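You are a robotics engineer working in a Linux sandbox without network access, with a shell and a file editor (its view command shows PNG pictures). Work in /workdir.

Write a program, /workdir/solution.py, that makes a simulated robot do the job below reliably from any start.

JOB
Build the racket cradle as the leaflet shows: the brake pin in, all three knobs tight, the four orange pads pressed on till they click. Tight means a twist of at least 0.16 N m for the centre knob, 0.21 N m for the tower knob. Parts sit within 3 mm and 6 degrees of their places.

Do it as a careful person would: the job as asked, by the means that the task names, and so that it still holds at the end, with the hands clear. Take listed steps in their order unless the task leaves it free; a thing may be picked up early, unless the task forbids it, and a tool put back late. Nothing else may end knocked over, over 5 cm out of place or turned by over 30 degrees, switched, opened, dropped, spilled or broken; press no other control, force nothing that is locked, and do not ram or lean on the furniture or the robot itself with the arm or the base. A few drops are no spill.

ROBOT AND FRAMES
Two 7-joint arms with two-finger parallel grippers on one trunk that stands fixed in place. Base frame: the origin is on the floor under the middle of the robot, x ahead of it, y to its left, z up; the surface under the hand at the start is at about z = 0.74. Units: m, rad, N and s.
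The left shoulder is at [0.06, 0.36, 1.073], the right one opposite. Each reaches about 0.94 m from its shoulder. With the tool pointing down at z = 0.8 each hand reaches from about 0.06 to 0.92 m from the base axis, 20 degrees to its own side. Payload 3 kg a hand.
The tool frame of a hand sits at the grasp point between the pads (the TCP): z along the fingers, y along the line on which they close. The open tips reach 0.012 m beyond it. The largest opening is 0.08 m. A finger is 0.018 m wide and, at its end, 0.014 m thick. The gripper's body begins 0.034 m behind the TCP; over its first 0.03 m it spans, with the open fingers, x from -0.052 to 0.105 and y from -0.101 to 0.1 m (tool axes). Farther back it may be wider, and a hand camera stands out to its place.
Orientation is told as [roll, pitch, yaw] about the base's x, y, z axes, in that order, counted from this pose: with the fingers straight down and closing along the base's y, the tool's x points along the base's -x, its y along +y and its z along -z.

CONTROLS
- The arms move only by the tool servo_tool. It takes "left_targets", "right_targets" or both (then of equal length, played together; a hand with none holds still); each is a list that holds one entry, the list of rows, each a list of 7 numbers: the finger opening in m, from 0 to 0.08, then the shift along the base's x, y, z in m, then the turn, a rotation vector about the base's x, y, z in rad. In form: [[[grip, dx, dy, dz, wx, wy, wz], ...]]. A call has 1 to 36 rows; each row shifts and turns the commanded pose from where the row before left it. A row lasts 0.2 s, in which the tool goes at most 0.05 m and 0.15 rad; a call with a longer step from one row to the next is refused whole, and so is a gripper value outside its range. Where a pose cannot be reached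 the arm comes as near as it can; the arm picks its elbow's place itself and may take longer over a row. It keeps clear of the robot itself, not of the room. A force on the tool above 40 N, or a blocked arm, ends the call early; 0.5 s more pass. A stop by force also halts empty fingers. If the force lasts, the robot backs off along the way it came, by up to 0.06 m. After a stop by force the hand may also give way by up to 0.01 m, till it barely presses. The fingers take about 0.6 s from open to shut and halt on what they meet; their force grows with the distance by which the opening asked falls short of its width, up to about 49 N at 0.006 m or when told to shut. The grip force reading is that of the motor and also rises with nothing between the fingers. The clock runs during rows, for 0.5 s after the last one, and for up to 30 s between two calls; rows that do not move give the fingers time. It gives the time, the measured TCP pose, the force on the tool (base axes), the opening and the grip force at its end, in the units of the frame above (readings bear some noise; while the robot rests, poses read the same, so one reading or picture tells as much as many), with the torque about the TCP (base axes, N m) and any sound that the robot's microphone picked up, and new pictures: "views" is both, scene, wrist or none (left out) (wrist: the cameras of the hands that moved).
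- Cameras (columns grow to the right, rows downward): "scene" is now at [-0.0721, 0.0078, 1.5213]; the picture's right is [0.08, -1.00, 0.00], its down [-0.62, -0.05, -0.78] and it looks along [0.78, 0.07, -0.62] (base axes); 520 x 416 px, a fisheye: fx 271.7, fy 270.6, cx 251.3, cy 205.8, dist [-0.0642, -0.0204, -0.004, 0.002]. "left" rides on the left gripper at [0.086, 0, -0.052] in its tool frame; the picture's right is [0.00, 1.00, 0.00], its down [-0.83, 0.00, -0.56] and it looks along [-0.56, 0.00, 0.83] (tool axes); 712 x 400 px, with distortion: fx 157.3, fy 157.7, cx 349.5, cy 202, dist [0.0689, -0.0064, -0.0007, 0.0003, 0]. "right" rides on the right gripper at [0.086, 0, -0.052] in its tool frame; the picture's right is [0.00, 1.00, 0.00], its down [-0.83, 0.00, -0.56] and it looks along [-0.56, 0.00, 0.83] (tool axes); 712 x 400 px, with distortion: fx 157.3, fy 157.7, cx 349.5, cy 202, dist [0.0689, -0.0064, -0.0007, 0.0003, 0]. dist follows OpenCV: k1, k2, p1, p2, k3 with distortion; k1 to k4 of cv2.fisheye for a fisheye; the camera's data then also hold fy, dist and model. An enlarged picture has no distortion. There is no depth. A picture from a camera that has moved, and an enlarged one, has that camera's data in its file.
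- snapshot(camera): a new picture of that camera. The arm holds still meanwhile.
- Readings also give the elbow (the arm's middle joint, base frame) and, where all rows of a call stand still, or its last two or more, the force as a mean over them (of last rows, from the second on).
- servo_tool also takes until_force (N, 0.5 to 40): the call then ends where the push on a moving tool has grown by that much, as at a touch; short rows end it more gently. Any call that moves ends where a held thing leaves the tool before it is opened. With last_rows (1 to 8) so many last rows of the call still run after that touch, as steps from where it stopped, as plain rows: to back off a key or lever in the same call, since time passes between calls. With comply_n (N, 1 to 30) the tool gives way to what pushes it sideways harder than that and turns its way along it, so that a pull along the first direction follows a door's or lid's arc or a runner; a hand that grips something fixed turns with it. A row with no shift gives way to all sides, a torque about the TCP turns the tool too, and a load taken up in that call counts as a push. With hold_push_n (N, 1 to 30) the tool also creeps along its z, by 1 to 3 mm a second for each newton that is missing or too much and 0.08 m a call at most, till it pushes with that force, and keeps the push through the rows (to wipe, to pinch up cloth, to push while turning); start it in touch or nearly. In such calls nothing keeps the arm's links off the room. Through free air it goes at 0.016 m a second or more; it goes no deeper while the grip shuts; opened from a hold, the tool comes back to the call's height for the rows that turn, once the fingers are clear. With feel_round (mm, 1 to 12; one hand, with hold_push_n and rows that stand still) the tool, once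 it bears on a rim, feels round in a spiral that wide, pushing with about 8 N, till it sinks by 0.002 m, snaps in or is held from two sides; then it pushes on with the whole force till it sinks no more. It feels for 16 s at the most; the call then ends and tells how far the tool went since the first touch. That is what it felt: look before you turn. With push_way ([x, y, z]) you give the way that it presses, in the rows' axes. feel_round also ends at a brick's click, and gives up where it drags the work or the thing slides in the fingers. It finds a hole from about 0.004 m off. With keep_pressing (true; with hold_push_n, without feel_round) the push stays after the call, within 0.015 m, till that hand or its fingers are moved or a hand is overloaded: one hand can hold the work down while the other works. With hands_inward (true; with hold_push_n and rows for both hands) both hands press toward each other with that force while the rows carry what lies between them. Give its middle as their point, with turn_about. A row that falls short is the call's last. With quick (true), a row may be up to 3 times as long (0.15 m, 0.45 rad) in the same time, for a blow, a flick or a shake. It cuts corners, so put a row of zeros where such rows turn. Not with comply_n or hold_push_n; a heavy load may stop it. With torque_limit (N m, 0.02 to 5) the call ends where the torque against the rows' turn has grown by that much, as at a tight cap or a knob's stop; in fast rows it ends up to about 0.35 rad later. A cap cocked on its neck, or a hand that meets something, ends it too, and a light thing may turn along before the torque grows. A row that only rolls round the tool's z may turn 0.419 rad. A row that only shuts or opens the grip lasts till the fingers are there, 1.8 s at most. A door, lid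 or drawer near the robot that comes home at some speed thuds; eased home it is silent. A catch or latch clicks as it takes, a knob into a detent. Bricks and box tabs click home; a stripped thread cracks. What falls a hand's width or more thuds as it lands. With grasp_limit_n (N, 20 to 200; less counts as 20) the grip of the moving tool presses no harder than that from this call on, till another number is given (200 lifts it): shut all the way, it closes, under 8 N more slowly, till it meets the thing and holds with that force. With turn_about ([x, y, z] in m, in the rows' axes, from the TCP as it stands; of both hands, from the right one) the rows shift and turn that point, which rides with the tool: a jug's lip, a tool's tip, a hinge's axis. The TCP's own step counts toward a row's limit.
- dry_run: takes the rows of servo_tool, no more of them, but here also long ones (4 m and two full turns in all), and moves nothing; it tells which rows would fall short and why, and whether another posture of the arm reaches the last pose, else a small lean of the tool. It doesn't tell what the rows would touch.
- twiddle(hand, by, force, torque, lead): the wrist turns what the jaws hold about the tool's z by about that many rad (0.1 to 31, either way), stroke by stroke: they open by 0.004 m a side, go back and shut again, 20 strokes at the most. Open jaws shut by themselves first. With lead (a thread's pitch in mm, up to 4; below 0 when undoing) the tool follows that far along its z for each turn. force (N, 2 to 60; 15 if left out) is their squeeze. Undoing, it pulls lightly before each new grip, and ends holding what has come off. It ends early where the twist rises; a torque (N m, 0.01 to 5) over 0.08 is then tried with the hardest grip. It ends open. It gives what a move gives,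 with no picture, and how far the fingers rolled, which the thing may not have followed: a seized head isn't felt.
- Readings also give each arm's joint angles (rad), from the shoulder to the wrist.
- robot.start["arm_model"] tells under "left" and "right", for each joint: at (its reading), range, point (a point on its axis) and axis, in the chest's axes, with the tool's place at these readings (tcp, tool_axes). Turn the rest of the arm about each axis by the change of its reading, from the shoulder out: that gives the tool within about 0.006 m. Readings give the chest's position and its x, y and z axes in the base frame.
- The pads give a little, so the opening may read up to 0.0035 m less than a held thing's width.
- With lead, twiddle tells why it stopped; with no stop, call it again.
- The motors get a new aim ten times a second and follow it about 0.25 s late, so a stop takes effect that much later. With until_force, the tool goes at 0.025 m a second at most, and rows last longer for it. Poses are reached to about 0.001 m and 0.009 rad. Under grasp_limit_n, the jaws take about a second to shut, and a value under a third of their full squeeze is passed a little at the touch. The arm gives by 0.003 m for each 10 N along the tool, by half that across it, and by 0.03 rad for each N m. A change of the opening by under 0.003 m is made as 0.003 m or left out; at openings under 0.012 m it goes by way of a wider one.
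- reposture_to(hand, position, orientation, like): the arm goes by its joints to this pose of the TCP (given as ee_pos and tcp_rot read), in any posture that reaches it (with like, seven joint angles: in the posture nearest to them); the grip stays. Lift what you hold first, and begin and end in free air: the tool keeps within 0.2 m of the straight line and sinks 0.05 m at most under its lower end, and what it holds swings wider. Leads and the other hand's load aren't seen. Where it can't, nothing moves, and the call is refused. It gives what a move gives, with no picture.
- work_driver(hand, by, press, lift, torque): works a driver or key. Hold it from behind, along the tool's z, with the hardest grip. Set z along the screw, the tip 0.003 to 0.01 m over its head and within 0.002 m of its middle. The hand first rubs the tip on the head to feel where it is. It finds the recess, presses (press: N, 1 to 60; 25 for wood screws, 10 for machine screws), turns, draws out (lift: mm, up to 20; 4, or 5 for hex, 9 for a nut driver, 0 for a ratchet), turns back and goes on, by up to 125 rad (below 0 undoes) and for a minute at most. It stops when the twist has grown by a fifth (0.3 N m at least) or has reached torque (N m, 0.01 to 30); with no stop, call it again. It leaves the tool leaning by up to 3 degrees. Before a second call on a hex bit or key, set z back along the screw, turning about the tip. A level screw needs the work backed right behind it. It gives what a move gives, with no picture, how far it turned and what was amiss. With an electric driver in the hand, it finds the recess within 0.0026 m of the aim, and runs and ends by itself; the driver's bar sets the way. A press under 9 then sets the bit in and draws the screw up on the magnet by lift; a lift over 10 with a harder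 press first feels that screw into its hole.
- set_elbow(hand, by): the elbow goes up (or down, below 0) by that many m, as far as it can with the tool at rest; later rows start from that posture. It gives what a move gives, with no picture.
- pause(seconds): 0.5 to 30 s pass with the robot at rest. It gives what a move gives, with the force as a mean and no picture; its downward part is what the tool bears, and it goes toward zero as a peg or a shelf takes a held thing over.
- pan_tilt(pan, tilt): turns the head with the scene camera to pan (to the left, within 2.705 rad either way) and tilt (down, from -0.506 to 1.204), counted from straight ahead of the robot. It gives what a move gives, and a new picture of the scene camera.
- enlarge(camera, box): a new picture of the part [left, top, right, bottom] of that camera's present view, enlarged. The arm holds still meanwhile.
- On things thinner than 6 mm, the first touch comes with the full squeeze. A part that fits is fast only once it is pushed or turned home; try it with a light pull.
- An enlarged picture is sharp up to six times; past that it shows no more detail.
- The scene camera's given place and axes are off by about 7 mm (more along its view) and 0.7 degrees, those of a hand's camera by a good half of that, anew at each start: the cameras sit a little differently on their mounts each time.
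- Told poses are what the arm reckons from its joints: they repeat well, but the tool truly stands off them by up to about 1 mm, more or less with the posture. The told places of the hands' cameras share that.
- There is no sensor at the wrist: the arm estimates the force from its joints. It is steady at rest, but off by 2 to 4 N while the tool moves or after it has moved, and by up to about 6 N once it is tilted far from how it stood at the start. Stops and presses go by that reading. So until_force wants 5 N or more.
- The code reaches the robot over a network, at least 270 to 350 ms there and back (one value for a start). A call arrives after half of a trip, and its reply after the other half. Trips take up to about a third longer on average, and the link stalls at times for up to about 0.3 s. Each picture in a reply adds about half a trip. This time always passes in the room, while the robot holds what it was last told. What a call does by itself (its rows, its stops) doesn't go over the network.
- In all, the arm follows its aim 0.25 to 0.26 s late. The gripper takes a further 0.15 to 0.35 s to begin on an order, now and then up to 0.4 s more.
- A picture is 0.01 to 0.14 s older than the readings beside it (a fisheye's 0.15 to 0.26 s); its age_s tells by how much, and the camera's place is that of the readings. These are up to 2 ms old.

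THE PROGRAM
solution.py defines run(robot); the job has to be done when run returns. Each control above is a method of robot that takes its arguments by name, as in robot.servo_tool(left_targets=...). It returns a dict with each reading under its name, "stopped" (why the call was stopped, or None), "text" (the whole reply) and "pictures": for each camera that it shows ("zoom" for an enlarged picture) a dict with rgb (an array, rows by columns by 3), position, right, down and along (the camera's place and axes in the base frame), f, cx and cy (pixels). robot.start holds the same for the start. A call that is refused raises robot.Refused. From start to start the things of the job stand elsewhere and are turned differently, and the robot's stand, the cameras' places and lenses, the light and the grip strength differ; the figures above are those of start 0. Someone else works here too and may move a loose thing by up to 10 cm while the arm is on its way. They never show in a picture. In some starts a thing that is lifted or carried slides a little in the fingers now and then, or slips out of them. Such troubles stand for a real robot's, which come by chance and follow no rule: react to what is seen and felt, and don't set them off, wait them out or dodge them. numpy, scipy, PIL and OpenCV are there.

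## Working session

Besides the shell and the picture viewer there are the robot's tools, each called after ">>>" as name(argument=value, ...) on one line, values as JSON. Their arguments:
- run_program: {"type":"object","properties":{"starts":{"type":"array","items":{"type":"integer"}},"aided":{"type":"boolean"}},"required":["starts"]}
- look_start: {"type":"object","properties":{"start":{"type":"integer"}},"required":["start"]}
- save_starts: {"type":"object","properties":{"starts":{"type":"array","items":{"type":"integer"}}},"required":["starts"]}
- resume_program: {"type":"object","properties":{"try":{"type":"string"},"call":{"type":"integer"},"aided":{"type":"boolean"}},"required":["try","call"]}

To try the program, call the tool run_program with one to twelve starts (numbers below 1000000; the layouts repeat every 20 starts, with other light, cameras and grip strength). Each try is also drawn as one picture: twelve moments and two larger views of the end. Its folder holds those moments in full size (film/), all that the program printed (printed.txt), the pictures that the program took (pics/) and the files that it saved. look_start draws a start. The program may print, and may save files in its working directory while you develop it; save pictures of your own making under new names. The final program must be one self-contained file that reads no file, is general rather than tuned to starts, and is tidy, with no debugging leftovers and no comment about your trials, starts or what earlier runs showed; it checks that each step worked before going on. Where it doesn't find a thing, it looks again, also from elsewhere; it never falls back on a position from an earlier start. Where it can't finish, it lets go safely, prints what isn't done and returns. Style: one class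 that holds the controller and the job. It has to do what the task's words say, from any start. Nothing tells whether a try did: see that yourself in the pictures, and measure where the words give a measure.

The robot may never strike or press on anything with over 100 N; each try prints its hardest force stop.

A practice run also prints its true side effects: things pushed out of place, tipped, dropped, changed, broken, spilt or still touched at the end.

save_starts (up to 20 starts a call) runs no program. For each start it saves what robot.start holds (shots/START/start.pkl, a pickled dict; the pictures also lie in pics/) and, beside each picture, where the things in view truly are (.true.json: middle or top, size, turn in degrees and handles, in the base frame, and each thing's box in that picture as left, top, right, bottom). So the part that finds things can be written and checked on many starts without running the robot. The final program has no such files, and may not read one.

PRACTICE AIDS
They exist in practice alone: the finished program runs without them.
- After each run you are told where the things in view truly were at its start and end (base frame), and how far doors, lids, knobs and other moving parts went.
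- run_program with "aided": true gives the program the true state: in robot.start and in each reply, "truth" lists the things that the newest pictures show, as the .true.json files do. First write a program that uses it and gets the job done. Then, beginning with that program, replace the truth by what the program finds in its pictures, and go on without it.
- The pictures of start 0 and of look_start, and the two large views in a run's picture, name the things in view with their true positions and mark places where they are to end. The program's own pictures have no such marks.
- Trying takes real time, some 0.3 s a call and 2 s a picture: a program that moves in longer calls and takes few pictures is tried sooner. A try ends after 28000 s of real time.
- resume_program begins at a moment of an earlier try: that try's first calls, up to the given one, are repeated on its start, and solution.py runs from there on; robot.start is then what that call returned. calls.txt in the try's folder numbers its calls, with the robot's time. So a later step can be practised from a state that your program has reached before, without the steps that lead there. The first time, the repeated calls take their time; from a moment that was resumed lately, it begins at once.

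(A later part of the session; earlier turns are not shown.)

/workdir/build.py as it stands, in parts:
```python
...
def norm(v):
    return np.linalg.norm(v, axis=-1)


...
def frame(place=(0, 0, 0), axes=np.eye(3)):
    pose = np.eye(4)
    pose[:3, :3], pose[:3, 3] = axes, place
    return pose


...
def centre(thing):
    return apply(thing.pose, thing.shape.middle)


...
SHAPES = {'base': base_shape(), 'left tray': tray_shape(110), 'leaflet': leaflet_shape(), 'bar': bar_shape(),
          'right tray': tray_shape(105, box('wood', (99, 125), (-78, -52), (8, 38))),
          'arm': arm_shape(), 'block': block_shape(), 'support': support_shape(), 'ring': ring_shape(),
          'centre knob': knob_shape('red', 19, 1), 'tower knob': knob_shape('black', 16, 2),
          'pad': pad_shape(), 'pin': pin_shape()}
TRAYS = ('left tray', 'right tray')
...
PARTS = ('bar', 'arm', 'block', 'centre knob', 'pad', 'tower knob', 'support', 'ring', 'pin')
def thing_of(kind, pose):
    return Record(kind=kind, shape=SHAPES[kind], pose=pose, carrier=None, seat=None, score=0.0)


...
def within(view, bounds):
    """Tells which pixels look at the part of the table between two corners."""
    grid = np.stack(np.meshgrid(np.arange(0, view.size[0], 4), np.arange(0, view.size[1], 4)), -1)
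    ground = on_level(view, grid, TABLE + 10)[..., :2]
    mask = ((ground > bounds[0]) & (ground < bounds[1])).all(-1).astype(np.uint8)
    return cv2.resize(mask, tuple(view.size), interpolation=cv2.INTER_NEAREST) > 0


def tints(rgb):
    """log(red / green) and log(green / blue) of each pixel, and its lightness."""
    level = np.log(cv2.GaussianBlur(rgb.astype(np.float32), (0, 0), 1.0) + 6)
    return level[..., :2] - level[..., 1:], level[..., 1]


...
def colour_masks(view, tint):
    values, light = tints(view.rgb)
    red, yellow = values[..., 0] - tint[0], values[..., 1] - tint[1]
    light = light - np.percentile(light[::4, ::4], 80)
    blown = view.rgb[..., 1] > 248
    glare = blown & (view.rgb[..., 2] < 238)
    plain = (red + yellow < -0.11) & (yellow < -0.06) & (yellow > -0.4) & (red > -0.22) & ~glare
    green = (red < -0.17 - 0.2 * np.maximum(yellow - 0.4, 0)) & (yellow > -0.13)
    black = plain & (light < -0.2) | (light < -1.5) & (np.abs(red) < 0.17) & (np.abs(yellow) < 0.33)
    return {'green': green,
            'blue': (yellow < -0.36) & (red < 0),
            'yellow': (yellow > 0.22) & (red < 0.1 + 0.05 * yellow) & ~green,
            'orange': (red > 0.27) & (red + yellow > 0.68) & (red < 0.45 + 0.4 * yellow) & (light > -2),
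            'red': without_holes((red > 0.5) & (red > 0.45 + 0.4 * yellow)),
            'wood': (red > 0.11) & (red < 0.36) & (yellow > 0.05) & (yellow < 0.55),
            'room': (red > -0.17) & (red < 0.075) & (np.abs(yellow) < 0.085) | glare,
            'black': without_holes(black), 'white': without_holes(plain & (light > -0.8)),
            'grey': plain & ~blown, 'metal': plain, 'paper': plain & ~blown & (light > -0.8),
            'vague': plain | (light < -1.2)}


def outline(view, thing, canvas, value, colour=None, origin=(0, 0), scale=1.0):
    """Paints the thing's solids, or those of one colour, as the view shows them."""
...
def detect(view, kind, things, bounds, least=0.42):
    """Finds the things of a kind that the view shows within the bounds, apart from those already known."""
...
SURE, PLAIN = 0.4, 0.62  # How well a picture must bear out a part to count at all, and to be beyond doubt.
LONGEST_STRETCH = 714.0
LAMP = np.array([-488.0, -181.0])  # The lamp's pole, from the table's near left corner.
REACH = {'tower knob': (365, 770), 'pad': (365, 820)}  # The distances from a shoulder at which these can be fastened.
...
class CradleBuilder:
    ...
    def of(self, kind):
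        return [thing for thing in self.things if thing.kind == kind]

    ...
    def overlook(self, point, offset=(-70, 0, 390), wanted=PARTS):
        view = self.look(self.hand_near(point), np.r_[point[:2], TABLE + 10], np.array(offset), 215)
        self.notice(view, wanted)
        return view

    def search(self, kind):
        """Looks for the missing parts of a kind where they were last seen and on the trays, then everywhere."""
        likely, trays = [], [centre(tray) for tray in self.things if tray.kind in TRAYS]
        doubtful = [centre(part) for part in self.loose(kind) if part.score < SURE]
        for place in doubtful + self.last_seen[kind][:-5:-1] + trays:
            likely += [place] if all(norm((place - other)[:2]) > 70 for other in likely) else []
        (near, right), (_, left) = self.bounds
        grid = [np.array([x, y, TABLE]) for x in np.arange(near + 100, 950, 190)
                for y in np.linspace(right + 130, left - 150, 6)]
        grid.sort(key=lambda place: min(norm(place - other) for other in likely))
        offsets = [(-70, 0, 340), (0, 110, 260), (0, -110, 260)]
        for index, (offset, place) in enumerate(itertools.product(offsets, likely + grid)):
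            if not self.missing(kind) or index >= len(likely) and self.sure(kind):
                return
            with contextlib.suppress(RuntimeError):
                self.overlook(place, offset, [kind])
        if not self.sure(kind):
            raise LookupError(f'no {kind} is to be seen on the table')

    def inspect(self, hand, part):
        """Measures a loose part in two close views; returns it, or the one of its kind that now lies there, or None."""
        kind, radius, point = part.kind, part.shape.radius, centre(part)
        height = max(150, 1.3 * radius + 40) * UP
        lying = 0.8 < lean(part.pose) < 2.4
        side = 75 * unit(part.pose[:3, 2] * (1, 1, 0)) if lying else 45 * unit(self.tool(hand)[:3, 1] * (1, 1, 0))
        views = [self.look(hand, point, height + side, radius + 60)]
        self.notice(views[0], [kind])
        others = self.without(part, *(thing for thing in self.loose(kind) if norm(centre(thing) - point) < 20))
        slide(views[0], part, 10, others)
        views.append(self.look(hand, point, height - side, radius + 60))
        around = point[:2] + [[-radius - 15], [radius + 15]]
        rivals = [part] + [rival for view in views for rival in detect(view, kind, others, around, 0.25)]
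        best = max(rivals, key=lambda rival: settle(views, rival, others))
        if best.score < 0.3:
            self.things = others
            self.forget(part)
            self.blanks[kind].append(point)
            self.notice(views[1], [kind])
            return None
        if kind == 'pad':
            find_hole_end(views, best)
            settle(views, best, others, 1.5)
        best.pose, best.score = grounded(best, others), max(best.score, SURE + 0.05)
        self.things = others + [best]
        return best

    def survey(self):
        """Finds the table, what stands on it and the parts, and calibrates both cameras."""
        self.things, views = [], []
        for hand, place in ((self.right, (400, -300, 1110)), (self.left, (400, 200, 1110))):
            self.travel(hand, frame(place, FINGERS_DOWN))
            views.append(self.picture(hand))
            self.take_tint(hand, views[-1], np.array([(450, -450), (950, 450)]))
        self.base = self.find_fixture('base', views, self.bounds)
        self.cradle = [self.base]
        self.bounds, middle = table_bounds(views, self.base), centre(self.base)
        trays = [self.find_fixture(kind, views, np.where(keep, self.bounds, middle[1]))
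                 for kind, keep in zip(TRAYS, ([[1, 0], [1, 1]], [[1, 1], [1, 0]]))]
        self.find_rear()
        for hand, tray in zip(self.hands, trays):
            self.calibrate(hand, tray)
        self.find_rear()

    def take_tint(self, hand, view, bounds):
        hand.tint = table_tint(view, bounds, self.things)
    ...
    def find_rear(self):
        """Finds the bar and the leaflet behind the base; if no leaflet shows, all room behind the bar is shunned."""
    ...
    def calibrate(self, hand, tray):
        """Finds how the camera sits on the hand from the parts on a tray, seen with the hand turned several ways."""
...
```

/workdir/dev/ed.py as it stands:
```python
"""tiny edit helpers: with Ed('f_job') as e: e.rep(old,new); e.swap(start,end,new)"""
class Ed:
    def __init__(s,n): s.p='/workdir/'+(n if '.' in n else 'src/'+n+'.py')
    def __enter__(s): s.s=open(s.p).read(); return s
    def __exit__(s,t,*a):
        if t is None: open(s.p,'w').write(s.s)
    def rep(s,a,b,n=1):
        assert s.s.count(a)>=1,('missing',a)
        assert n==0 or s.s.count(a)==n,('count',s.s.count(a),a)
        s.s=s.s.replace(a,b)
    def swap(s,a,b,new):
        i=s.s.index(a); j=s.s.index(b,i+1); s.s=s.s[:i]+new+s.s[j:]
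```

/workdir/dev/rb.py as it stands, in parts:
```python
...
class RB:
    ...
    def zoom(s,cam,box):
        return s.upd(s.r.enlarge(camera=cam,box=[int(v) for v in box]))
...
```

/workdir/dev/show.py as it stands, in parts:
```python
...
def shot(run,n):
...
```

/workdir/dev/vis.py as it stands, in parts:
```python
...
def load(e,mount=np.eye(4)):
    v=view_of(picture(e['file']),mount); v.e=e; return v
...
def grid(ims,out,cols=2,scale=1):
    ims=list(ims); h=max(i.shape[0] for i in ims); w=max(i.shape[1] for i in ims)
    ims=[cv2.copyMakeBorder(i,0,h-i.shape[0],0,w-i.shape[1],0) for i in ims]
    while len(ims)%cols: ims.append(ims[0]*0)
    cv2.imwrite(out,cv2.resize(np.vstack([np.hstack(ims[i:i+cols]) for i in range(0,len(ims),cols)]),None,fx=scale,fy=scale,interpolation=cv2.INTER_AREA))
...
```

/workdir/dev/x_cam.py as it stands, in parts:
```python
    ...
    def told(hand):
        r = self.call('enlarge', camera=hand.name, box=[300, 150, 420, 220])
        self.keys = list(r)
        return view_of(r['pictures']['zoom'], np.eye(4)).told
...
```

```bash
cd /workdir && export OMP_NUM_THREADS=1 OPENBLAS_NUM_THREADS=1 && cat > dev/t50.py <<'E'
"""which survey views would find the parts that the survey missed"""
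import sys; sys.argv=sys.argv[:1]+sys.argv[1:]
exec(open('/workdir/dev/show.py').read().split("if __name__")[0])
ims=[]
for run in sys.argv[1:]:
    d='/workdir/runs/'+run; S=pickle.load(open(d+'/shots.pkl','rb'))
    if not glob.glob(d+'/pics/*zoom.png'): print(run,'no pics'); continue
    last=max(e['n'] for e in S if e['tag'].startswith('survey'))
    end=shot(run,last); mounts={e['hand']:e['mount'] for e in S[last-1:last+60]}
    out=[]
    for n in range(last+4):
        if n>=len(S): break
        if not(S[n]['tag'].endswith('calibrate') and S[n]['hand']=='right' or n>=last-1): continue
        v=shot(run,n); v.pose=v.told@mounts.get(S[n]['hand'],S[n]['mount'])
        for k in PARTS:
            if sum(t.kind==k for t in end.things)<SHAPES[k].count:
                f=detect(v,k,end.things,S[last]['bounds'],.3)
                out.append('%d%s:%s'%(n,S[n]['hand'][0],','.join('%s(%d %d)%.2f'%(k[:3],*centre(t)[:2],t.score) for t in f)))
        if len(ims)<12 and S[n]['tag'].endswith('calibrate') and not (S[n-1]['tag'].endswith('calibrate') and S[n-1]['hand']=='right'):
            im=np.ascontiguousarray(v.rgb[:,:,::-1]); m=im.copy(); m[v.masks['orange']]=(255,255,0); ims+= [im[:,130:580],m[:,130:580]]
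    print(run,' '.join(out))
grid(ims,'/tmp/a.png',4,.9)
E
python dev/t50.py 043_start129 041_start113 041_start116 041_start121 041_start67 035_start96 035_start78 033_start56 033_start23 029_start35 028_start13 027_start17 027_start1 025_start14
```

```text
043_start129 9r:pad(702 -273)0.32 10r:pad(695 -268)0.40 11r:pad(698 -264)0.32 12r:pad(482 -126)0.64 13r:pad(481 -123)0.31 14l: 15r: 16r:pad(695 -267)0.31
041_start113 10r:tow(705 -255)0.77 11r:tow(704 -255)0.64 12r:tow(705 -255)0.82 13r:tow(705 -255)0.81 14r:tow(703 -255)0.78 15r:tow(705 -254)0.80 16l: 17r:tow(704 -256)0.56 18r: 19r: 20r:
041_start116 9r: 10r:pad(504 -35)0.50 11r: 12r: 13r: 14l: 15l: 16l: 17r:
041_start121 9r: 10r:pad(744 -269)0.39 11r: 12r:pad(527 -109)0.47 13r: 14l: 15l: 16l: 17r:
041_start67 12r:tow(769 -348)0.39 13r: 14r: 15r: 16r:tow(770 -348)0.75 17r: 18l: 19l: 20l: 21r:
035_start96 8r: 9r: 10r: 11r: 12r: 13l: 14l: 15l: 16r:
035_start78 9r: 10r: 11r:pad(597 -101)0.77 12r:pad(595 -94)0.37 13r:pad(593 -101)0.37 14l: 15r: 16r: 17r: 18r:Traceback (most recent call last):
  File "/workdir/dev/t50.py", line 8, in <module>
    last=max(e['n'] for e in S if e['tag'].startswith('survey'))
ValueError: max() iterable argument is empty
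```

View /tmp/a.png

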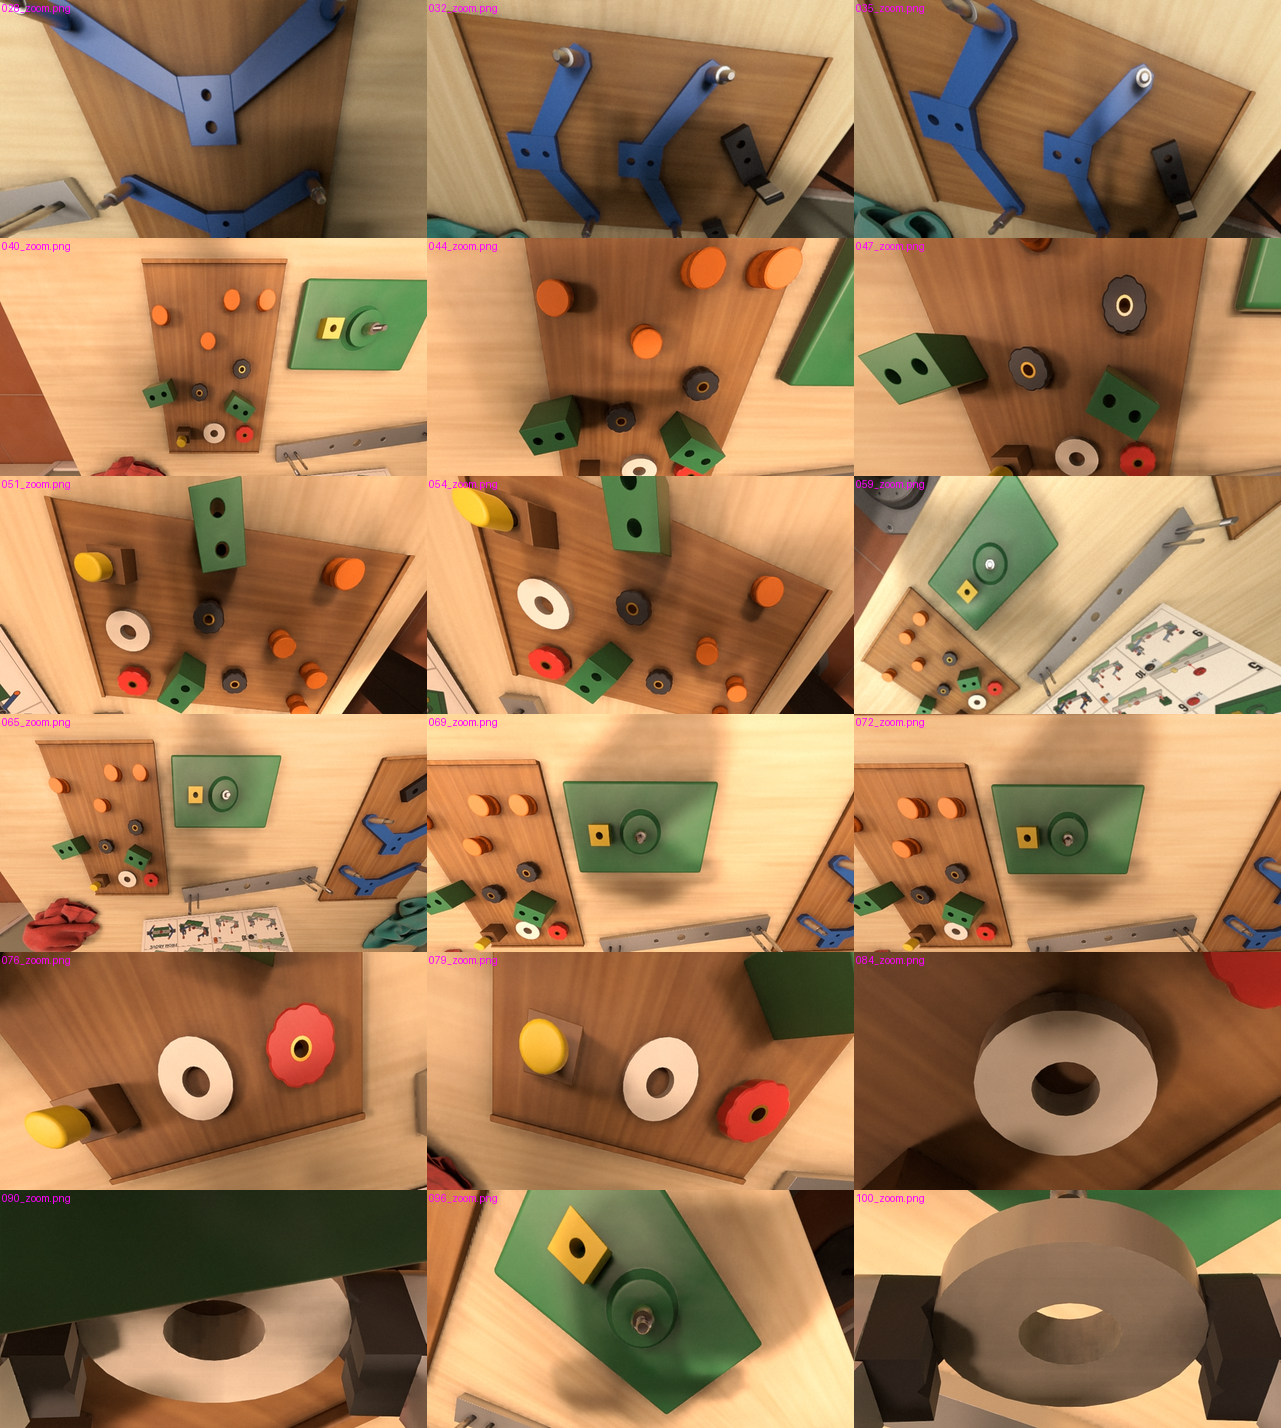

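```bash
cd /workdir && export OMP_NUM_THREADS=1 OPENBLAS_NUM_THREADS=1 && sed -i "s|    if not glob.glob(d+'/pics/\*zoom.png'): print(run,'no pics'); continue|    if not glob.glob(d+'/pics/*zoom.png') or not any(e['tag'].startswith('survey') for e in S): print(run,'no pics'); continue|" dev/t50.py && python dev/t50.py 043_start129 041_start116 041_start121 035_start96 035_start78 041_start113 | cut -c1-50; for r in 041_start116 041_start121 035_start96 035_start78; do grep "found pad" runs/$r/log.txt | cut -c1-40 | tr '\n' ' '; python - <<E
import pickle
S=pickle.load(open('/workdir/runs/$r/shots.pkl','rb'))
print('\n  true',{tuple(round(c*1000) for c in t['centre']) for e in S[:16] for t in (e['truth'] or []) if 'pad' in t['name']})
E
done
```

```text
043_start129 9r:pad(702 -273)0.32 10r:pad(695 -268
041_start116 9r: 10r:pad(504 -35)0.50 11r: 12r: 13
041_start121 9r: 10r:pad(744 -269)0.39 11r: 12r:pa
035_start96 8r: 9r: 10r: 11r: 12r: 13l: 14l: 15l: 
035_start78 9r: 10r: 11r:pad(597 -101)0.77 12r:pad
041_start113 10r:tow(705 -255)0.77 11r:tow(704 -25
  found pad(600.8 -137.2 748.0 | yaw 1.5   found pad(558.2 -163.5 747.9 | yaw -4.   found pad(772.8 -254.9 747.9 | yaw 15. 
  true {(601, -137, 761), (559, -163, 761), (505, -36, 753)}
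  found pad(622.4 -200.5 748.0 | yaw -1.   found pad(669.0 -223.8 747.9 | yaw -21   found pad(529.3 -301.3 748.0 | yaw 8.1 
  true {(529, -302, 761), (528, -111, 761), (622, -201, 761)}
  found pad(559.2 -162.7 748.0 | yaw 24.   found pad(601.1 -136.1 748.0 | yaw 3.9   found pad(773.6 -253.6 748.0 | yaw 3.4 
  true {(601, -137, 761), (559, -163, 761), (505, -36, 753)}
  found pad(628.3 -208.2 747.9 | yaw -7.   found pad(508.9 -219.1 747.9 | yaw -15   found pad(531.0 -273.4 747.9 | yaw -8. 
  true {(532, -273, 761), (598, -101, 761), (629, -208, 761)}
```

View /tmp/a.png

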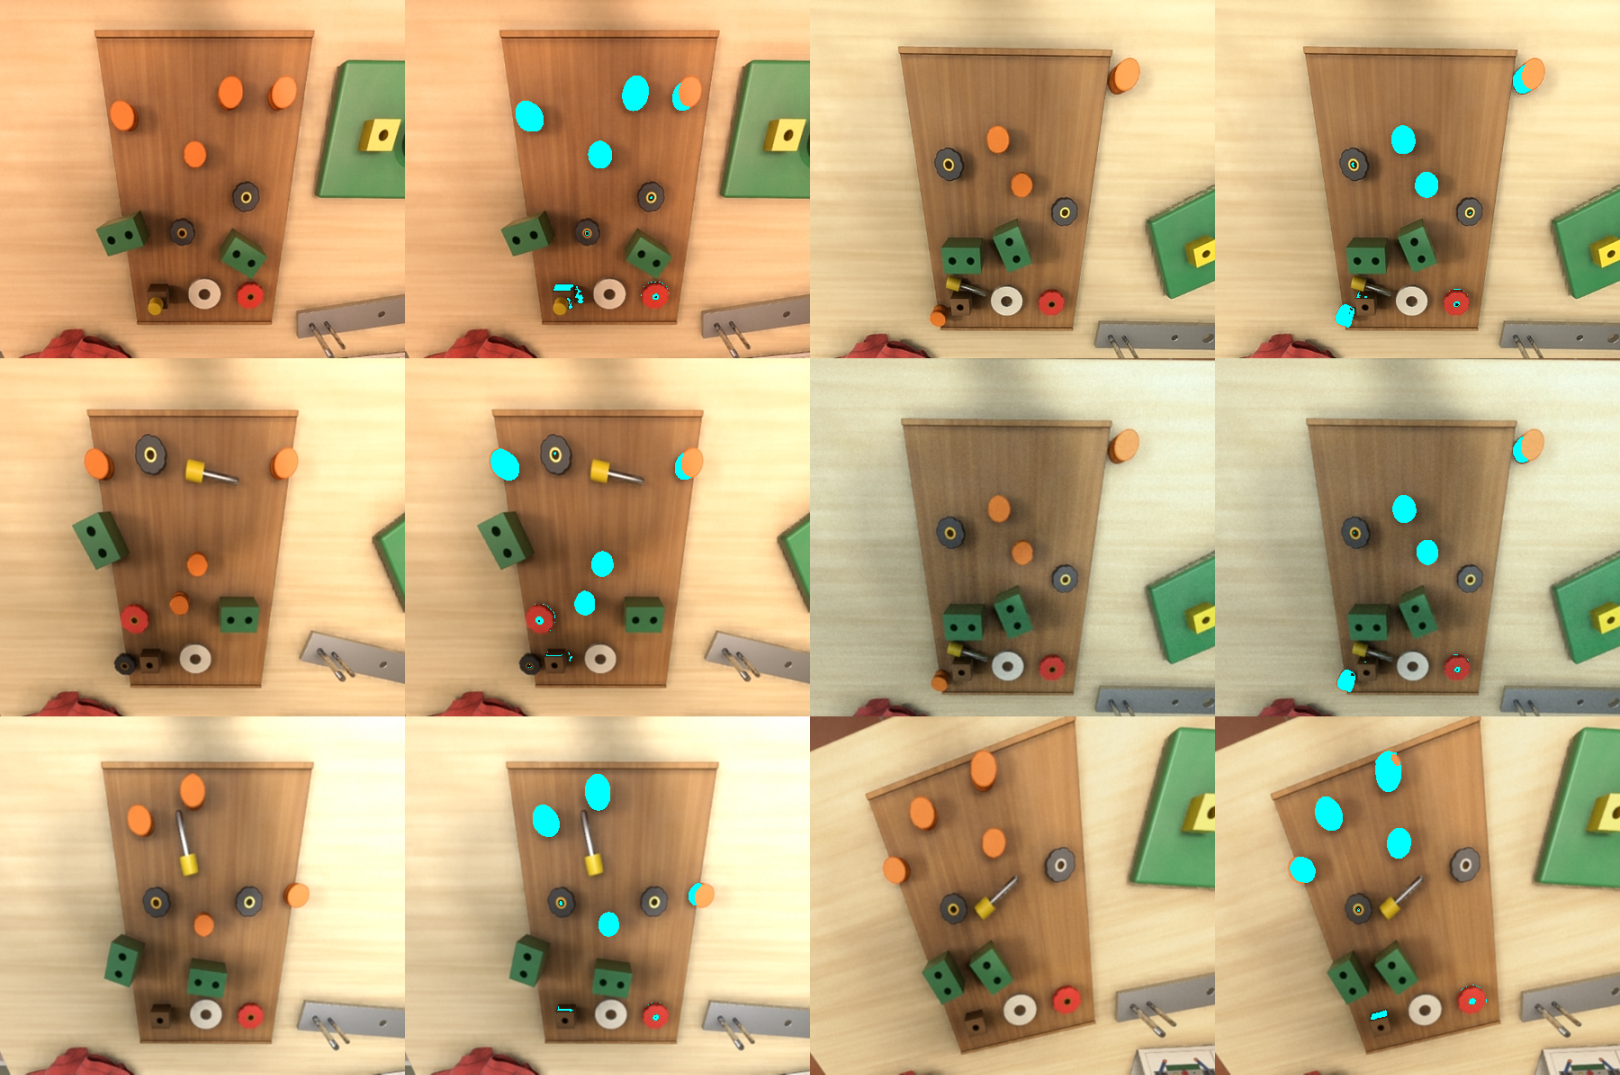

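```bash
cd /workdir && export OMP_NUM_THREADS=1 OPENBLAS_NUM_THREADS=1 && cat > dev/t51.py <<'E'
"""tints of pad pixels against all others, in the survey's views of the right tray"""
import sys
exec(open('/workdir/dev/show.py').read().split("if __name__")[0])
P=[];O=[];V=[]
for d in sorted(glob.glob('/workdir/runs/0[34][13451]_start*/shots.pkl')):
    run=d.split('/')[-2]; S=pickle.load(open(d,'rb'))
    if not any(e['tag'].startswith('survey') for e in S) or not S[0]['truth']: continue
    last=max(e['n'] for e in S if e['tag'].startswith('survey'))
    mount=next((e['mount'] for e in S[last:] if e['hand']=='right'),None)
    if mount is None: continue
    end=shot(run,last); true=[t for t in end.things if t.kind=='pad']
    for c in {tuple(t['centre']) for e in S[:last] for t in e['truth'] or [] if 'pad' in t['name'] and t['tilt']<2}:
        c=np.array(c)*1e3
        if all(norm(centre(t)-c)>15 for t in true): true.append(thing_of('pad',frame(c-SHAPES['pad'].middle)))
    if len(true)!=4: continue
    for n in range(last+1):
        if not(S[n]['tag'].endswith('calibrate') and S[n]['hand']=='right'): continue
        v=shot(run,n); v.pose=v.told@mount; tint=S[last+1]['tint'] if S[last+1]['hand']=='right' else S[n+1]['tint'] if S[n+1]['hand']=='right' else S[n]['tint']
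        m=np.zeros(v.size[::-1],np.uint8)
        for t in true: outline(v,t,m,1)
        occ=np.zeros_like(m)
        for t in end.things+v.screens:
            if t.kind not in ('pad',)+TRAYS: outline(v,t,occ,1)
        val,light=tints(v.rgb); val=val-tint; F=np.dstack([val,v.rgb.astype(np.float32)])
        P.append(F[(cv2.erode(m,np.ones((7,7)))>0)&(cv2.dilate(occ,np.ones((9,9)))==0)][::7]); O.append(F[(cv2.dilate(m,np.ones((15,15)))==0)&within(v,S[last]['bounds'])][::11])
P=np.vstack(P);O=np.vstack(O); np.savez('/tmp/tints.npz',P=P,O=O); print(P.shape,O.shape)
E
time python dev/t51.py && python - <<'E'
import numpy as np,cv2
D=np.load('/tmp/tints.npz');P,O=D['P'],D['O']
ims=[]
for lo,hi in ((0,200),(200,235),(235,246),(246,256)):
    im=np.zeros((400,400,3),np.uint8)
    for A,ch in ((P,2),(O,1)):
        a=A[(A[:,2]>=lo)&(A[:,2]<hi)]; H=np.histogram2d(a[:,1],a[:,0],bins=200,range=[[-.2,1.4],[-.3,1.3]])[0]
        im[...,ch]=cv2.resize(np.clip(np.log1p(H)*45,0,255).astype(np.uint8),(400,400),interpolation=0)
    r,y=np.meshgrid(np.linspace(-.3,1.3,400),np.linspace(-.2,1.4,400)); m=((r>.27)&(r+y>.68)&(r<.45+.4*y)).astype(np.uint8)
    cv2.drawContours(im,cv2.findContours(m,0,1)[0],-1,(255,255,255),1)
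    for t in np.arange(0,1.3,.2): cv2.putText(im,'%.1f'%t,(int((t+.3)*250)-8,12),0,.35,(255,200,200)); cv2.putText(im,'%.1f'%t,(0,int((t+.2)*250)+3),0,.35,(255,200,200))
    cv2.putText(im,'R %d-%d'%(lo,hi),(250,390),0,.5,(255,255,255)); ims.append(im)
cv2.imwrite('/tmp/a.png',np.hstack(ims))
E
```

```text
(93927, 5) (2990332, 5)
real	0m14.534s
user	0m13.519s
sys	0m0.877s
```

View /tmp/a.png

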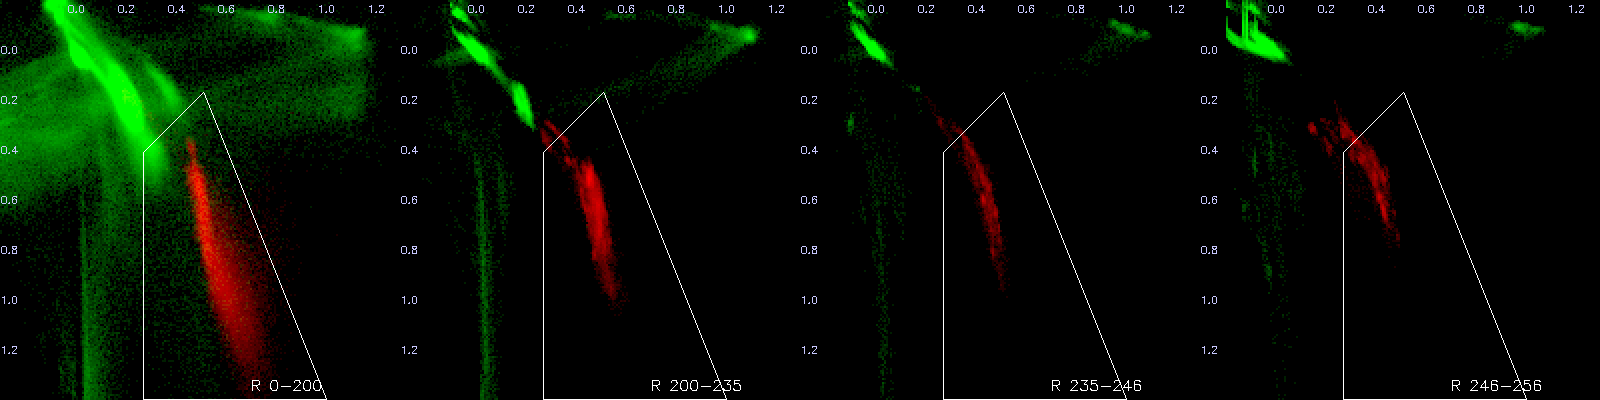

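```bash
cd /workdir && export OMP_NUM_THREADS=1 OPENBLAS_NUM_THREADS=1 && cat > dev/t52.py <<'E'
"""re-detects the pads in logged wide views; prints hits, misses and false finds"""
import sys
exec(open('/workdir/dev/show.py').read().split("if __name__")[0])
def one(d):
    run=d.split('/')[-2]; S=pickle.load(open(d,'rb'))
    if not any(e['tag'].startswith('survey') for e in S) or not glob.glob(d[:-9]+'pics/*zoom.png'): return None
    last=max(e['n'] for e in S if e['tag'].startswith('survey'))
    mount=next((e['mount'] for e in S[last:] if e['hand']=='right'),None)
    if mount is None: return None
    end=shot(run,last); out=[]
    ns=[n for n in range(last+1) if S[n]['tag'].endswith('calibrate') and S[n]['hand']=='right']
    for n in ns[:2]:
        v=shot(run,n); v.pose=v.told@mount; v.masks=colour_masks(v,S[ns[1]]['tint'])
        f=detect(v,'pad',[t for t in end.things if t.kind!='pad'],S[last]['bounds'],.35)
        out.append([(round(t.score,2),tuple(centre(t)[:2].round().astype(int).tolist())) for t in f])
    return run,out
import multiprocessing as mp
R=dict(r for r in mp.Pool(2).map(one,sorted(glob.glob('/workdir/runs/0[34][1345]_start*/shots.pkl'))) if r)
pickle.dump(R,open(sys.argv[1],'wb'))
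E
time python dev/t52.py /tmp/old.pkl
python - <<'E'
exec(open('/workdir/dev/ed.py').read())
with Ed('d_finding') as e:
    e.rep("""    return {'green': green,""","""    pale = np.clip((view.rgb[..., 0] - 205.0) / 40, 0, 1)  # Strong light bleaches a colour.
    orange = (red > 0.27 - 0.15 * pale) & (red + yellow > 0.68 - 0.28 * pale)
    return {'green': green,""")
    e.rep("""(red > 0.27) & (red + yellow > 0.68) & (red < 0.45""","""orange & (red < 0.45""")
E
python dev/t52.py /tmp/new.pkl; python - <<'E'
import pickle,numpy as np
A,B=(pickle.load(open('/tmp/%s.pkl'%n,'rb')) for n in('old','new'))
for n,R in(('old',A),('new',B)):
    print(n,len(R),[ (sum(s>.62 for v in R.values() for s,_ in v[i]),sum(.4<s<=.62 for v in R.values() for s,_ in v[i])) for i in(0,1)])
for r in A:
    for i in(0,1):
        a,b=sorted(A[r][i]),sorted(B[r][i])
        if len(a)!=len(b) or any(abs(x[0]-y[0])>.06 for x,y in zip(a,b)) or i==0 and sum(s>.62 for s,_ in b)!=4: print(r,i,[x[0] for x in a],'->',[x if x[0]<.62 else x[0] for x in b])
E
```

```text
old 25 [(np.int64(92), np.int64(3)), (np.int64(83), np.int64(11))]
new 25 [(np.int64(97), np.int64(3)), (np.int64(88), np.int64(11))]
035_start78 0 [np.float64(0.71), np.float64(0.76), np.float64(0.82)] -> [np.float64(0.69), np.float64(0.71), np.float64(0.76), np.float64(0.82)]
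035_start78 1 [np.float64(0.62), np.float64(0.72), np.float64(0.74)] -> [np.float64(0.62), np.float64(0.64), np.float64(0.72), np.float64(0.74)]
035_start95 0 [np.float64(0.58), np.float64(0.73), np.float64(0.8), np.float64(0.81)] -> [(np.float64(0.58), (594, -281)), np.float64(0.75), np.float64(0.8), np.float64(0.8)]
035_start96 0 [np.float64(0.63), np.float64(0.83), np.float64(0.85)] -> [np.float64(0.63), np.float64(0.73), np.float64(0.83), np.float64(0.85)]
035_start96 1 [np.float64(0.7), np.float64(0.77)] -> [np.float64(0.65), np.float64(0.7), np.float64(0.77)]
041_start114 0 [np.float64(0.61), np.float64(0.74), np.float64(0.8), np.float64(0.82)] -> [(np.float64(0.6), (659, -254)), np.float64(0.74), np.float64(0.8), np.float64(0.82)]
041_start114 1 [np.float64(0.65), np.float64(0.66), np.float64(0.72)] -> [np.float64(0.65), np.float64(0.66), np.float64(0.69), np.float64(0.72)]
041_start116 0 [np.float64(0.67), np.float64(0.82), np.float64(0.82)] -> [np.float64(0.66), np.float64(0.76), np.float64(0.82), np.float64(0.82)]
041_start121 0 [np.float64(0.74), np.float64(0.77), np.float64(0.83)] -> [np.float64(0.71), np.float64(0.74), np.float64(0.77), np.float64(0.83)]
041_start121 1 [np.float64(0.39), np.float64(0.71), np.float64(0.73), np.float64(0.82)] -> [(np.float64(0.39), (745, -269)), np.float64(0.71), np.float64(0.73), np.float64(0.76), np.float64(0.82)]
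041_start95 0 [np.float64(0.58), np.float64(0.74), np.float64(0.77), np.float64(0.8)] -> [(np.float64(0.58), (594, -281)), np.float64(0.73), np.float64(0.78), np.float64(0.8)]
043_start129 0 [np.float64(0.38), np.float64(0.77), np.float64(0.79), np.float64(0.84)] -> [(np.float64(0.38), (698, -268)), np.float64(0.77), np.float64(0.78), np.float64(0.79), np.float64(0.84)]
043_start129 1 [np.float64(0.4), np.float64(0.74), np.float64(0.78), np.float64(0.8)] -> [(np.float64(0.4), (695, -269)), np.float64(0.74), np.float64(0.78), np.float64(0.8), np.float64(0.8)]
real	0m19.577s
user	0m36.675s
sys	0m0.363s
```

```bash
cd /workdir && cat /tmp/bar.py; python /tmp/bar.py 041; python /tmp/bar.py 035; cat /tmp/sq.py | head -20
```

```text
import re,glob,sys
for d in sorted(glob.glob('/workdir/runs/%s_start*'%sys.argv[1])):
    L=open(d+'/log.txt').read().split('\n'); out=[]; fc=False; step=None; seen=set()
    for l in L:
        s=l.strip()
        if s.startswith('=== STEP'): step=int(s.split()[2])
        if s.startswith('> square_bar'): step=99
        m=re.search(r'< track True (base|bar)\(([-\d.]+) ([-\d.]+) .*yaw ([-\d.]+)',l)
        if m and m[1]=='base': base=float(m[4]); fc=True
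        elif m and fc:
            fc=False
            if step not in seen or step==99: seen.add(step); out.append('%d:%+.1f'%(step,(float(m[4])-base+90)%180-90))
    print(d[-3:],' '.join(out))
113 2:-0.1 3:-0.2 4:-0.2 5:+0.1 6:+0.1 7:+0.1 8:+0.0 9:+0.0 10:+0.0 11:-1.1 12:-2.8 13:-2.7 14:-2.8 15:-2.6 99:-1.1 99:+0.0
114 2:-0.1 3:-0.1 4:-0.1 5:-0.2 6:-0.5 7:-0.4 8:-0.1 9:-0.2 10:-0.2 11:-1.1 12:-2.8 13:-1.5 14:-1.7 15:-2.2 99:-2.6 99:-0.1
116 2:+0.3 3:+0.3 4:+0.3 5:+0.3 6:+0.1 7:+0.2 8:+0.3 9:+0.3 10:+0.4 11:-1.1 12:-2.5 13:-2.6 14:-2.7 15:-1.4 99:-1.6 99:+0.1
119 2:+0.3 3:+0.0 4:-0.1 5:+0.0 6:+0.0 7:-0.1 8:-0.2 9:-0.2
121 2:+0.3 3:-0.1 4:-0.1 5:+0.0 6:+1.8 7:+1.6 8:+1.3 9:+1.3 10:+1.3 11:+0.0 12:-0.8 13:+0.8 14:-0.5 15:+1.5 99:+1.4 99:+0.1
t62 2:+0.0 3:+0.0 4:+0.0 5:+0.2 6:+0.9 7:+1.4 8:+1.4 9:+1.3 10:+1.5 11:+1.5 12:-1.5 13:-1.8 14:-1.6 15:+0.0 99:-1.1 99:-0.2
t67 2:-0.2 3:+0.2 4:+0.1 5:+0.2 6:+0.0 7:+0.2 8:+0.1 9:+0.1 10:+0.2 11:+0.0 12:+0.0 13:-0.2 14:-0.1 15:-0.1 99:-0.1
t73 2:-0.2 3:-0.2 4:-0.2 5:-0.1 6:-0.1 7:+0.2 8:+0.3 9:+0.3 10:+0.3 11:-0.2 12:-0.7 13:+0.0 14:-1.3 15:-1.7 99:-0.6 99:-0.3
t84 2:+0.1 3:-0.1 4:-0.1 5:+0.0 6:+1.3 7:+1.3 8:+1.3 9:+1.4 10:+1.4 11:+1.1 12:+1.1 13:+1.1 14:+1.3 15:+1.1 99:+1.1 99:+1.1 99:+1.0 99:+0.9
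t86 2:+0.4 3:-0.1 4:-0.1 5:-0.3 6:-0.4 7:-0.5 8:-0.5 9:-0.4 10:-0.7 11:-1.2 12:-2.9 13:-2.5 14:-2.1 15:-1.2 99:-1.0 99:-0.1
t94 2:-0.2 3:-0.2 4:-0.1 5:-0.2 6:-0.2 7:-0.1 8:-0.2 9:-0.1 10:-0.2 11:-0.3 12:-0.4 13:-0.4 14:-0.4 15:-0.4 99:-0.4 99:-0.4 99:-0.4 99:-0.4
t95 2:+0.2 3:+0.2 4:+0.2 5:+0.2 6:+0.2 7:+0.3 8:+0.2 9:+0.2 10:+0.2 11:-1.6 12:-2.5 13:-2.5 14:-2.5 15:-2.6 99:-1.5 99:+0.2
t62 2:+0.2 3:+0.0 4:+0.0 5:+0.2 6:+0.2 7:+0.0 8:+0.2 9:+0.2 10:+1.8 11:+0.7 12:+0.4 13:-0.5 14:-1.1 15:+0.0
t67 2:+0.4 3:+0.4 4:+0.4 5:+0.5 6:+0.3 7:+0.5 8:+0.6 9:+0.6 10:+0.7 11:-0.4 12:-1.2 13:-1.1 14:-2.2 15:-1.7
t73 2:-0.1 3:-0.1 4:-0.1 5:-0.2 6:-0.1 7:+0.0 8:-0.2 9:-0.1 10:-0.2 11:-0.2 12:-0.3 13:-0.2 14:-0.2 15:-0.3
t78 2:-0.1 3:-0.3 4:-0.1 5:-0.1 6:-0.6 7:-0.4 8:-0.5 9:-0.7 10:-0.5 11:-2.7 12:-2.7 13:-2.5 14:-2.6 15:-2.6
t84 2:+0.0 3:-0.1 4:+0.1 5:+0.0 6:-0.5 7:-0.6 8:-0.6 9:-0.2 10:-0.1 11:-0.5 12:-1.6 13:-0.9 14:-2.2 15:-2.7
t85 2:-0.3 3:-0.3 4:-0.3 5:-0.2 6:-0.4 7:-0.7 8:-0.7 9:-0.8 10:+0.5 11:+0.8 12:-3.1 13:-2.8 14:-2.7 15:-2.5
t86 2:+0.3 3:+0.2 4:+0.3 5:+0.6 6:+0.6 7:+0.6 8:+0.5 9:+0.6 10:+0.5 11:-1.7 12:-2.7 13:-2.6 14:-2.6 15:-2.1
t94 2:-0.4 3:-0.4 4:-0.4 5:-0.4 6:-0.3 7:-0.4 8:-0.4 9:-0.3 10:-0.3 11:-0.5 12:-0.7 13:-0.6 14:-0.7 15:-0.7
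t95 2:-0.1 3:-0.2 4:-0.2 5:-0.2 6:+0.1 7:-0.1 8:+0.1 9:+0.1 10:+0.1 11:-1.7 12:-2.5 13:-2.4 14:-2.4 15:-2.6
t96 2:+0.0 3:+0.4 4:+0.1 5:+0.1 6:+0.2 7:+0.2 8:+0.2 9:+0.1 10:+0.2 11:+0.2 12:+0.1 13:+0.0 14:+0.1 15:+0.1
t97 2:+0.4 3:+0.4 4:+0.5 5:+0.5 6:+0.6 7:+0.6 8:+0.5 9:+0.2 10:+0.5 11:+0.6 12:-0.5 13:-0.7 14:-0.2 15:-0.2
t99 2:-0.2 3:-0.1 4:-0.1 5:-0.1 6:-0.1 7:-0.1 8:-0.2 9:-0.1 10:-0.1 11:-0.4 12:-0.2 13:-0.3 14:-0.3 15:-0.3
import re,glob,sys
for d in sorted(glob.glob('/workdir/runs/%s_start*'%sys.argv[1])):
    L=open(d+'/log.txt').read().split('\n'); out=[]; inside=None; base=bar=None; arms={}
    def rel():
        return '/'.join('%+.1f'%((v-bar+90)%180-90) for k,v in sorted(arms.items()))
    pend=False
    for l in L:
        m=re.search(r'< track True (base|bar|arm)\(([-\d.]+) ([-\d.]+) .*yaw ([-\d.]+)',l)
        if m:
            if m[1]=='base': base=float(m[4]); bx=float(m[2]),float(m[3]); fc=True; import math
            elif m[1]=='bar':
                if fc: bar=float(m[4]); fc=False
                if inside=='bar': out.append('%+.1f'%((bar-base+90)%180-90))
            else:
                s=(float(m[2])-bx[0])*math.cos(math.radians(base))+(float(m[3])-bx[1])*math.sin(math.radians(base))
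                arms[s>0]=float(m[4])
        s=l.strip()
        if s.startswith('> square_arm'): inside='arm'; out.append('| ARM '+rel())
        elif s.startswith('> square_bar'): inside='bar'; out.append('| BAR')
        elif s.startswith('> nudge'): out.append('n(%s)'%(rel() if inside=='arm' else ''))
```

```bash
cd /workdir && export OMP_NUM_THREADS=1 OPENBLAS_NUM_THREADS=1 && python - <<'E'
exec(open('/workdir/dev/ed.py').read())
with Ed('f_job') as e:
    e.rep("""        offsets = [(-70, 0, 340), (0, 110, 260), (0, -110, 260)]
        for index, (offset, place) in enumerate(itertools.product(offsets, likely + grid)):""",
"""        for index, (offset, place) in enumerate(itertools.product(LOOKOUTS, likely + grid)):""")
    e.rep("""LONGEST_STRETCH = 714.0
""","""LOOKOUTS = [(-70, 0, 340), (0, 110, 260), (0, -110, 260)]  # Where a camera stands, from a place that it searches.
LONGEST_STRETCH = 714.0
""")
    e.rep("""    def inspect(self, hand, part):""",'''    def take_stock(self):
        """Looks from several sides for the parts not yet seen, before the growing cradle can shut them in."""
        places = [centre(self.of(kind)[0]) for kind in ('right tray', 'base', 'left tray')]
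        for offset, place in itertools.product(LOOKOUTS, places):
            if any(map(self.missing, PARTS)):
                with contextlib.suppress(RuntimeError):
                    self.overlook(place, offset)

    def inspect(self, hand, part):''')
    e.rep("""            self.calibrate(hand, tray)
        self.find_rear()
""","""            self.calibrate(hand, tray)
        self.find_rear()
        self.take_stock()
""")
E
python dev/mk.py stop=0 && sed -n 44,66p src/d_finding.py
```

```text
built 2556 lines {'stop': '0'}
    return cv2.morphologyEx(mask, cv2.MORPH_CLOSE, np.ones((gap, gap)))


def without_holes(mask):
    outlines, family = cv2.findContours(mask.astype(np.uint8), cv2.RETR_CCOMP, cv2.CHAIN_APPROX_SIMPLE)
    holes = [hole for hole, parent in zip(outlines, family[0, :, 3] if outlines else [])
             if parent >= 0 and cv2.contourArea(hole) < 0.4 * cv2.contourArea(outlines[parent])]
    return cv2.drawContours(mask.astype(np.uint8), holes, -1, 1, -1) > 0


def colour_masks(view, tint):
    values, light = tints(view.rgb)
    red, yellow = values[..., 0] - tint[0], values[..., 1] - tint[1]
    light = light - np.percentile(light[::4, ::4], 80)
    blown = view.rgb[..., 1] > 248
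    glare = blown & (view.rgb[..., 2] < 238)
    plain = (red + yellow < -0.11) & (yellow < -0.06) & (yellow > -0.4) & (red > -0.22) & ~glare
    green = (red < -0.17 - 0.2 * np.maximum(yellow - 0.4, 0)) & (yellow > -0.13)
    black = plain & (light < -0.2) | (light < -1.5) & (np.abs(red) < 0.17) & (np.abs(yellow) < 0.33)
    pale = np.clip((view.rgb[..., 0] - 205.0) / 40, 0, 1)  # Strong light bleaches a colour.
    orange = (red > 0.27 - 0.15 * pale) & (red + yellow > 0.68 - 0.28 * pale)
    return {'green': green,
            'blue': (yellow < -0.36) & (red < 0),
```

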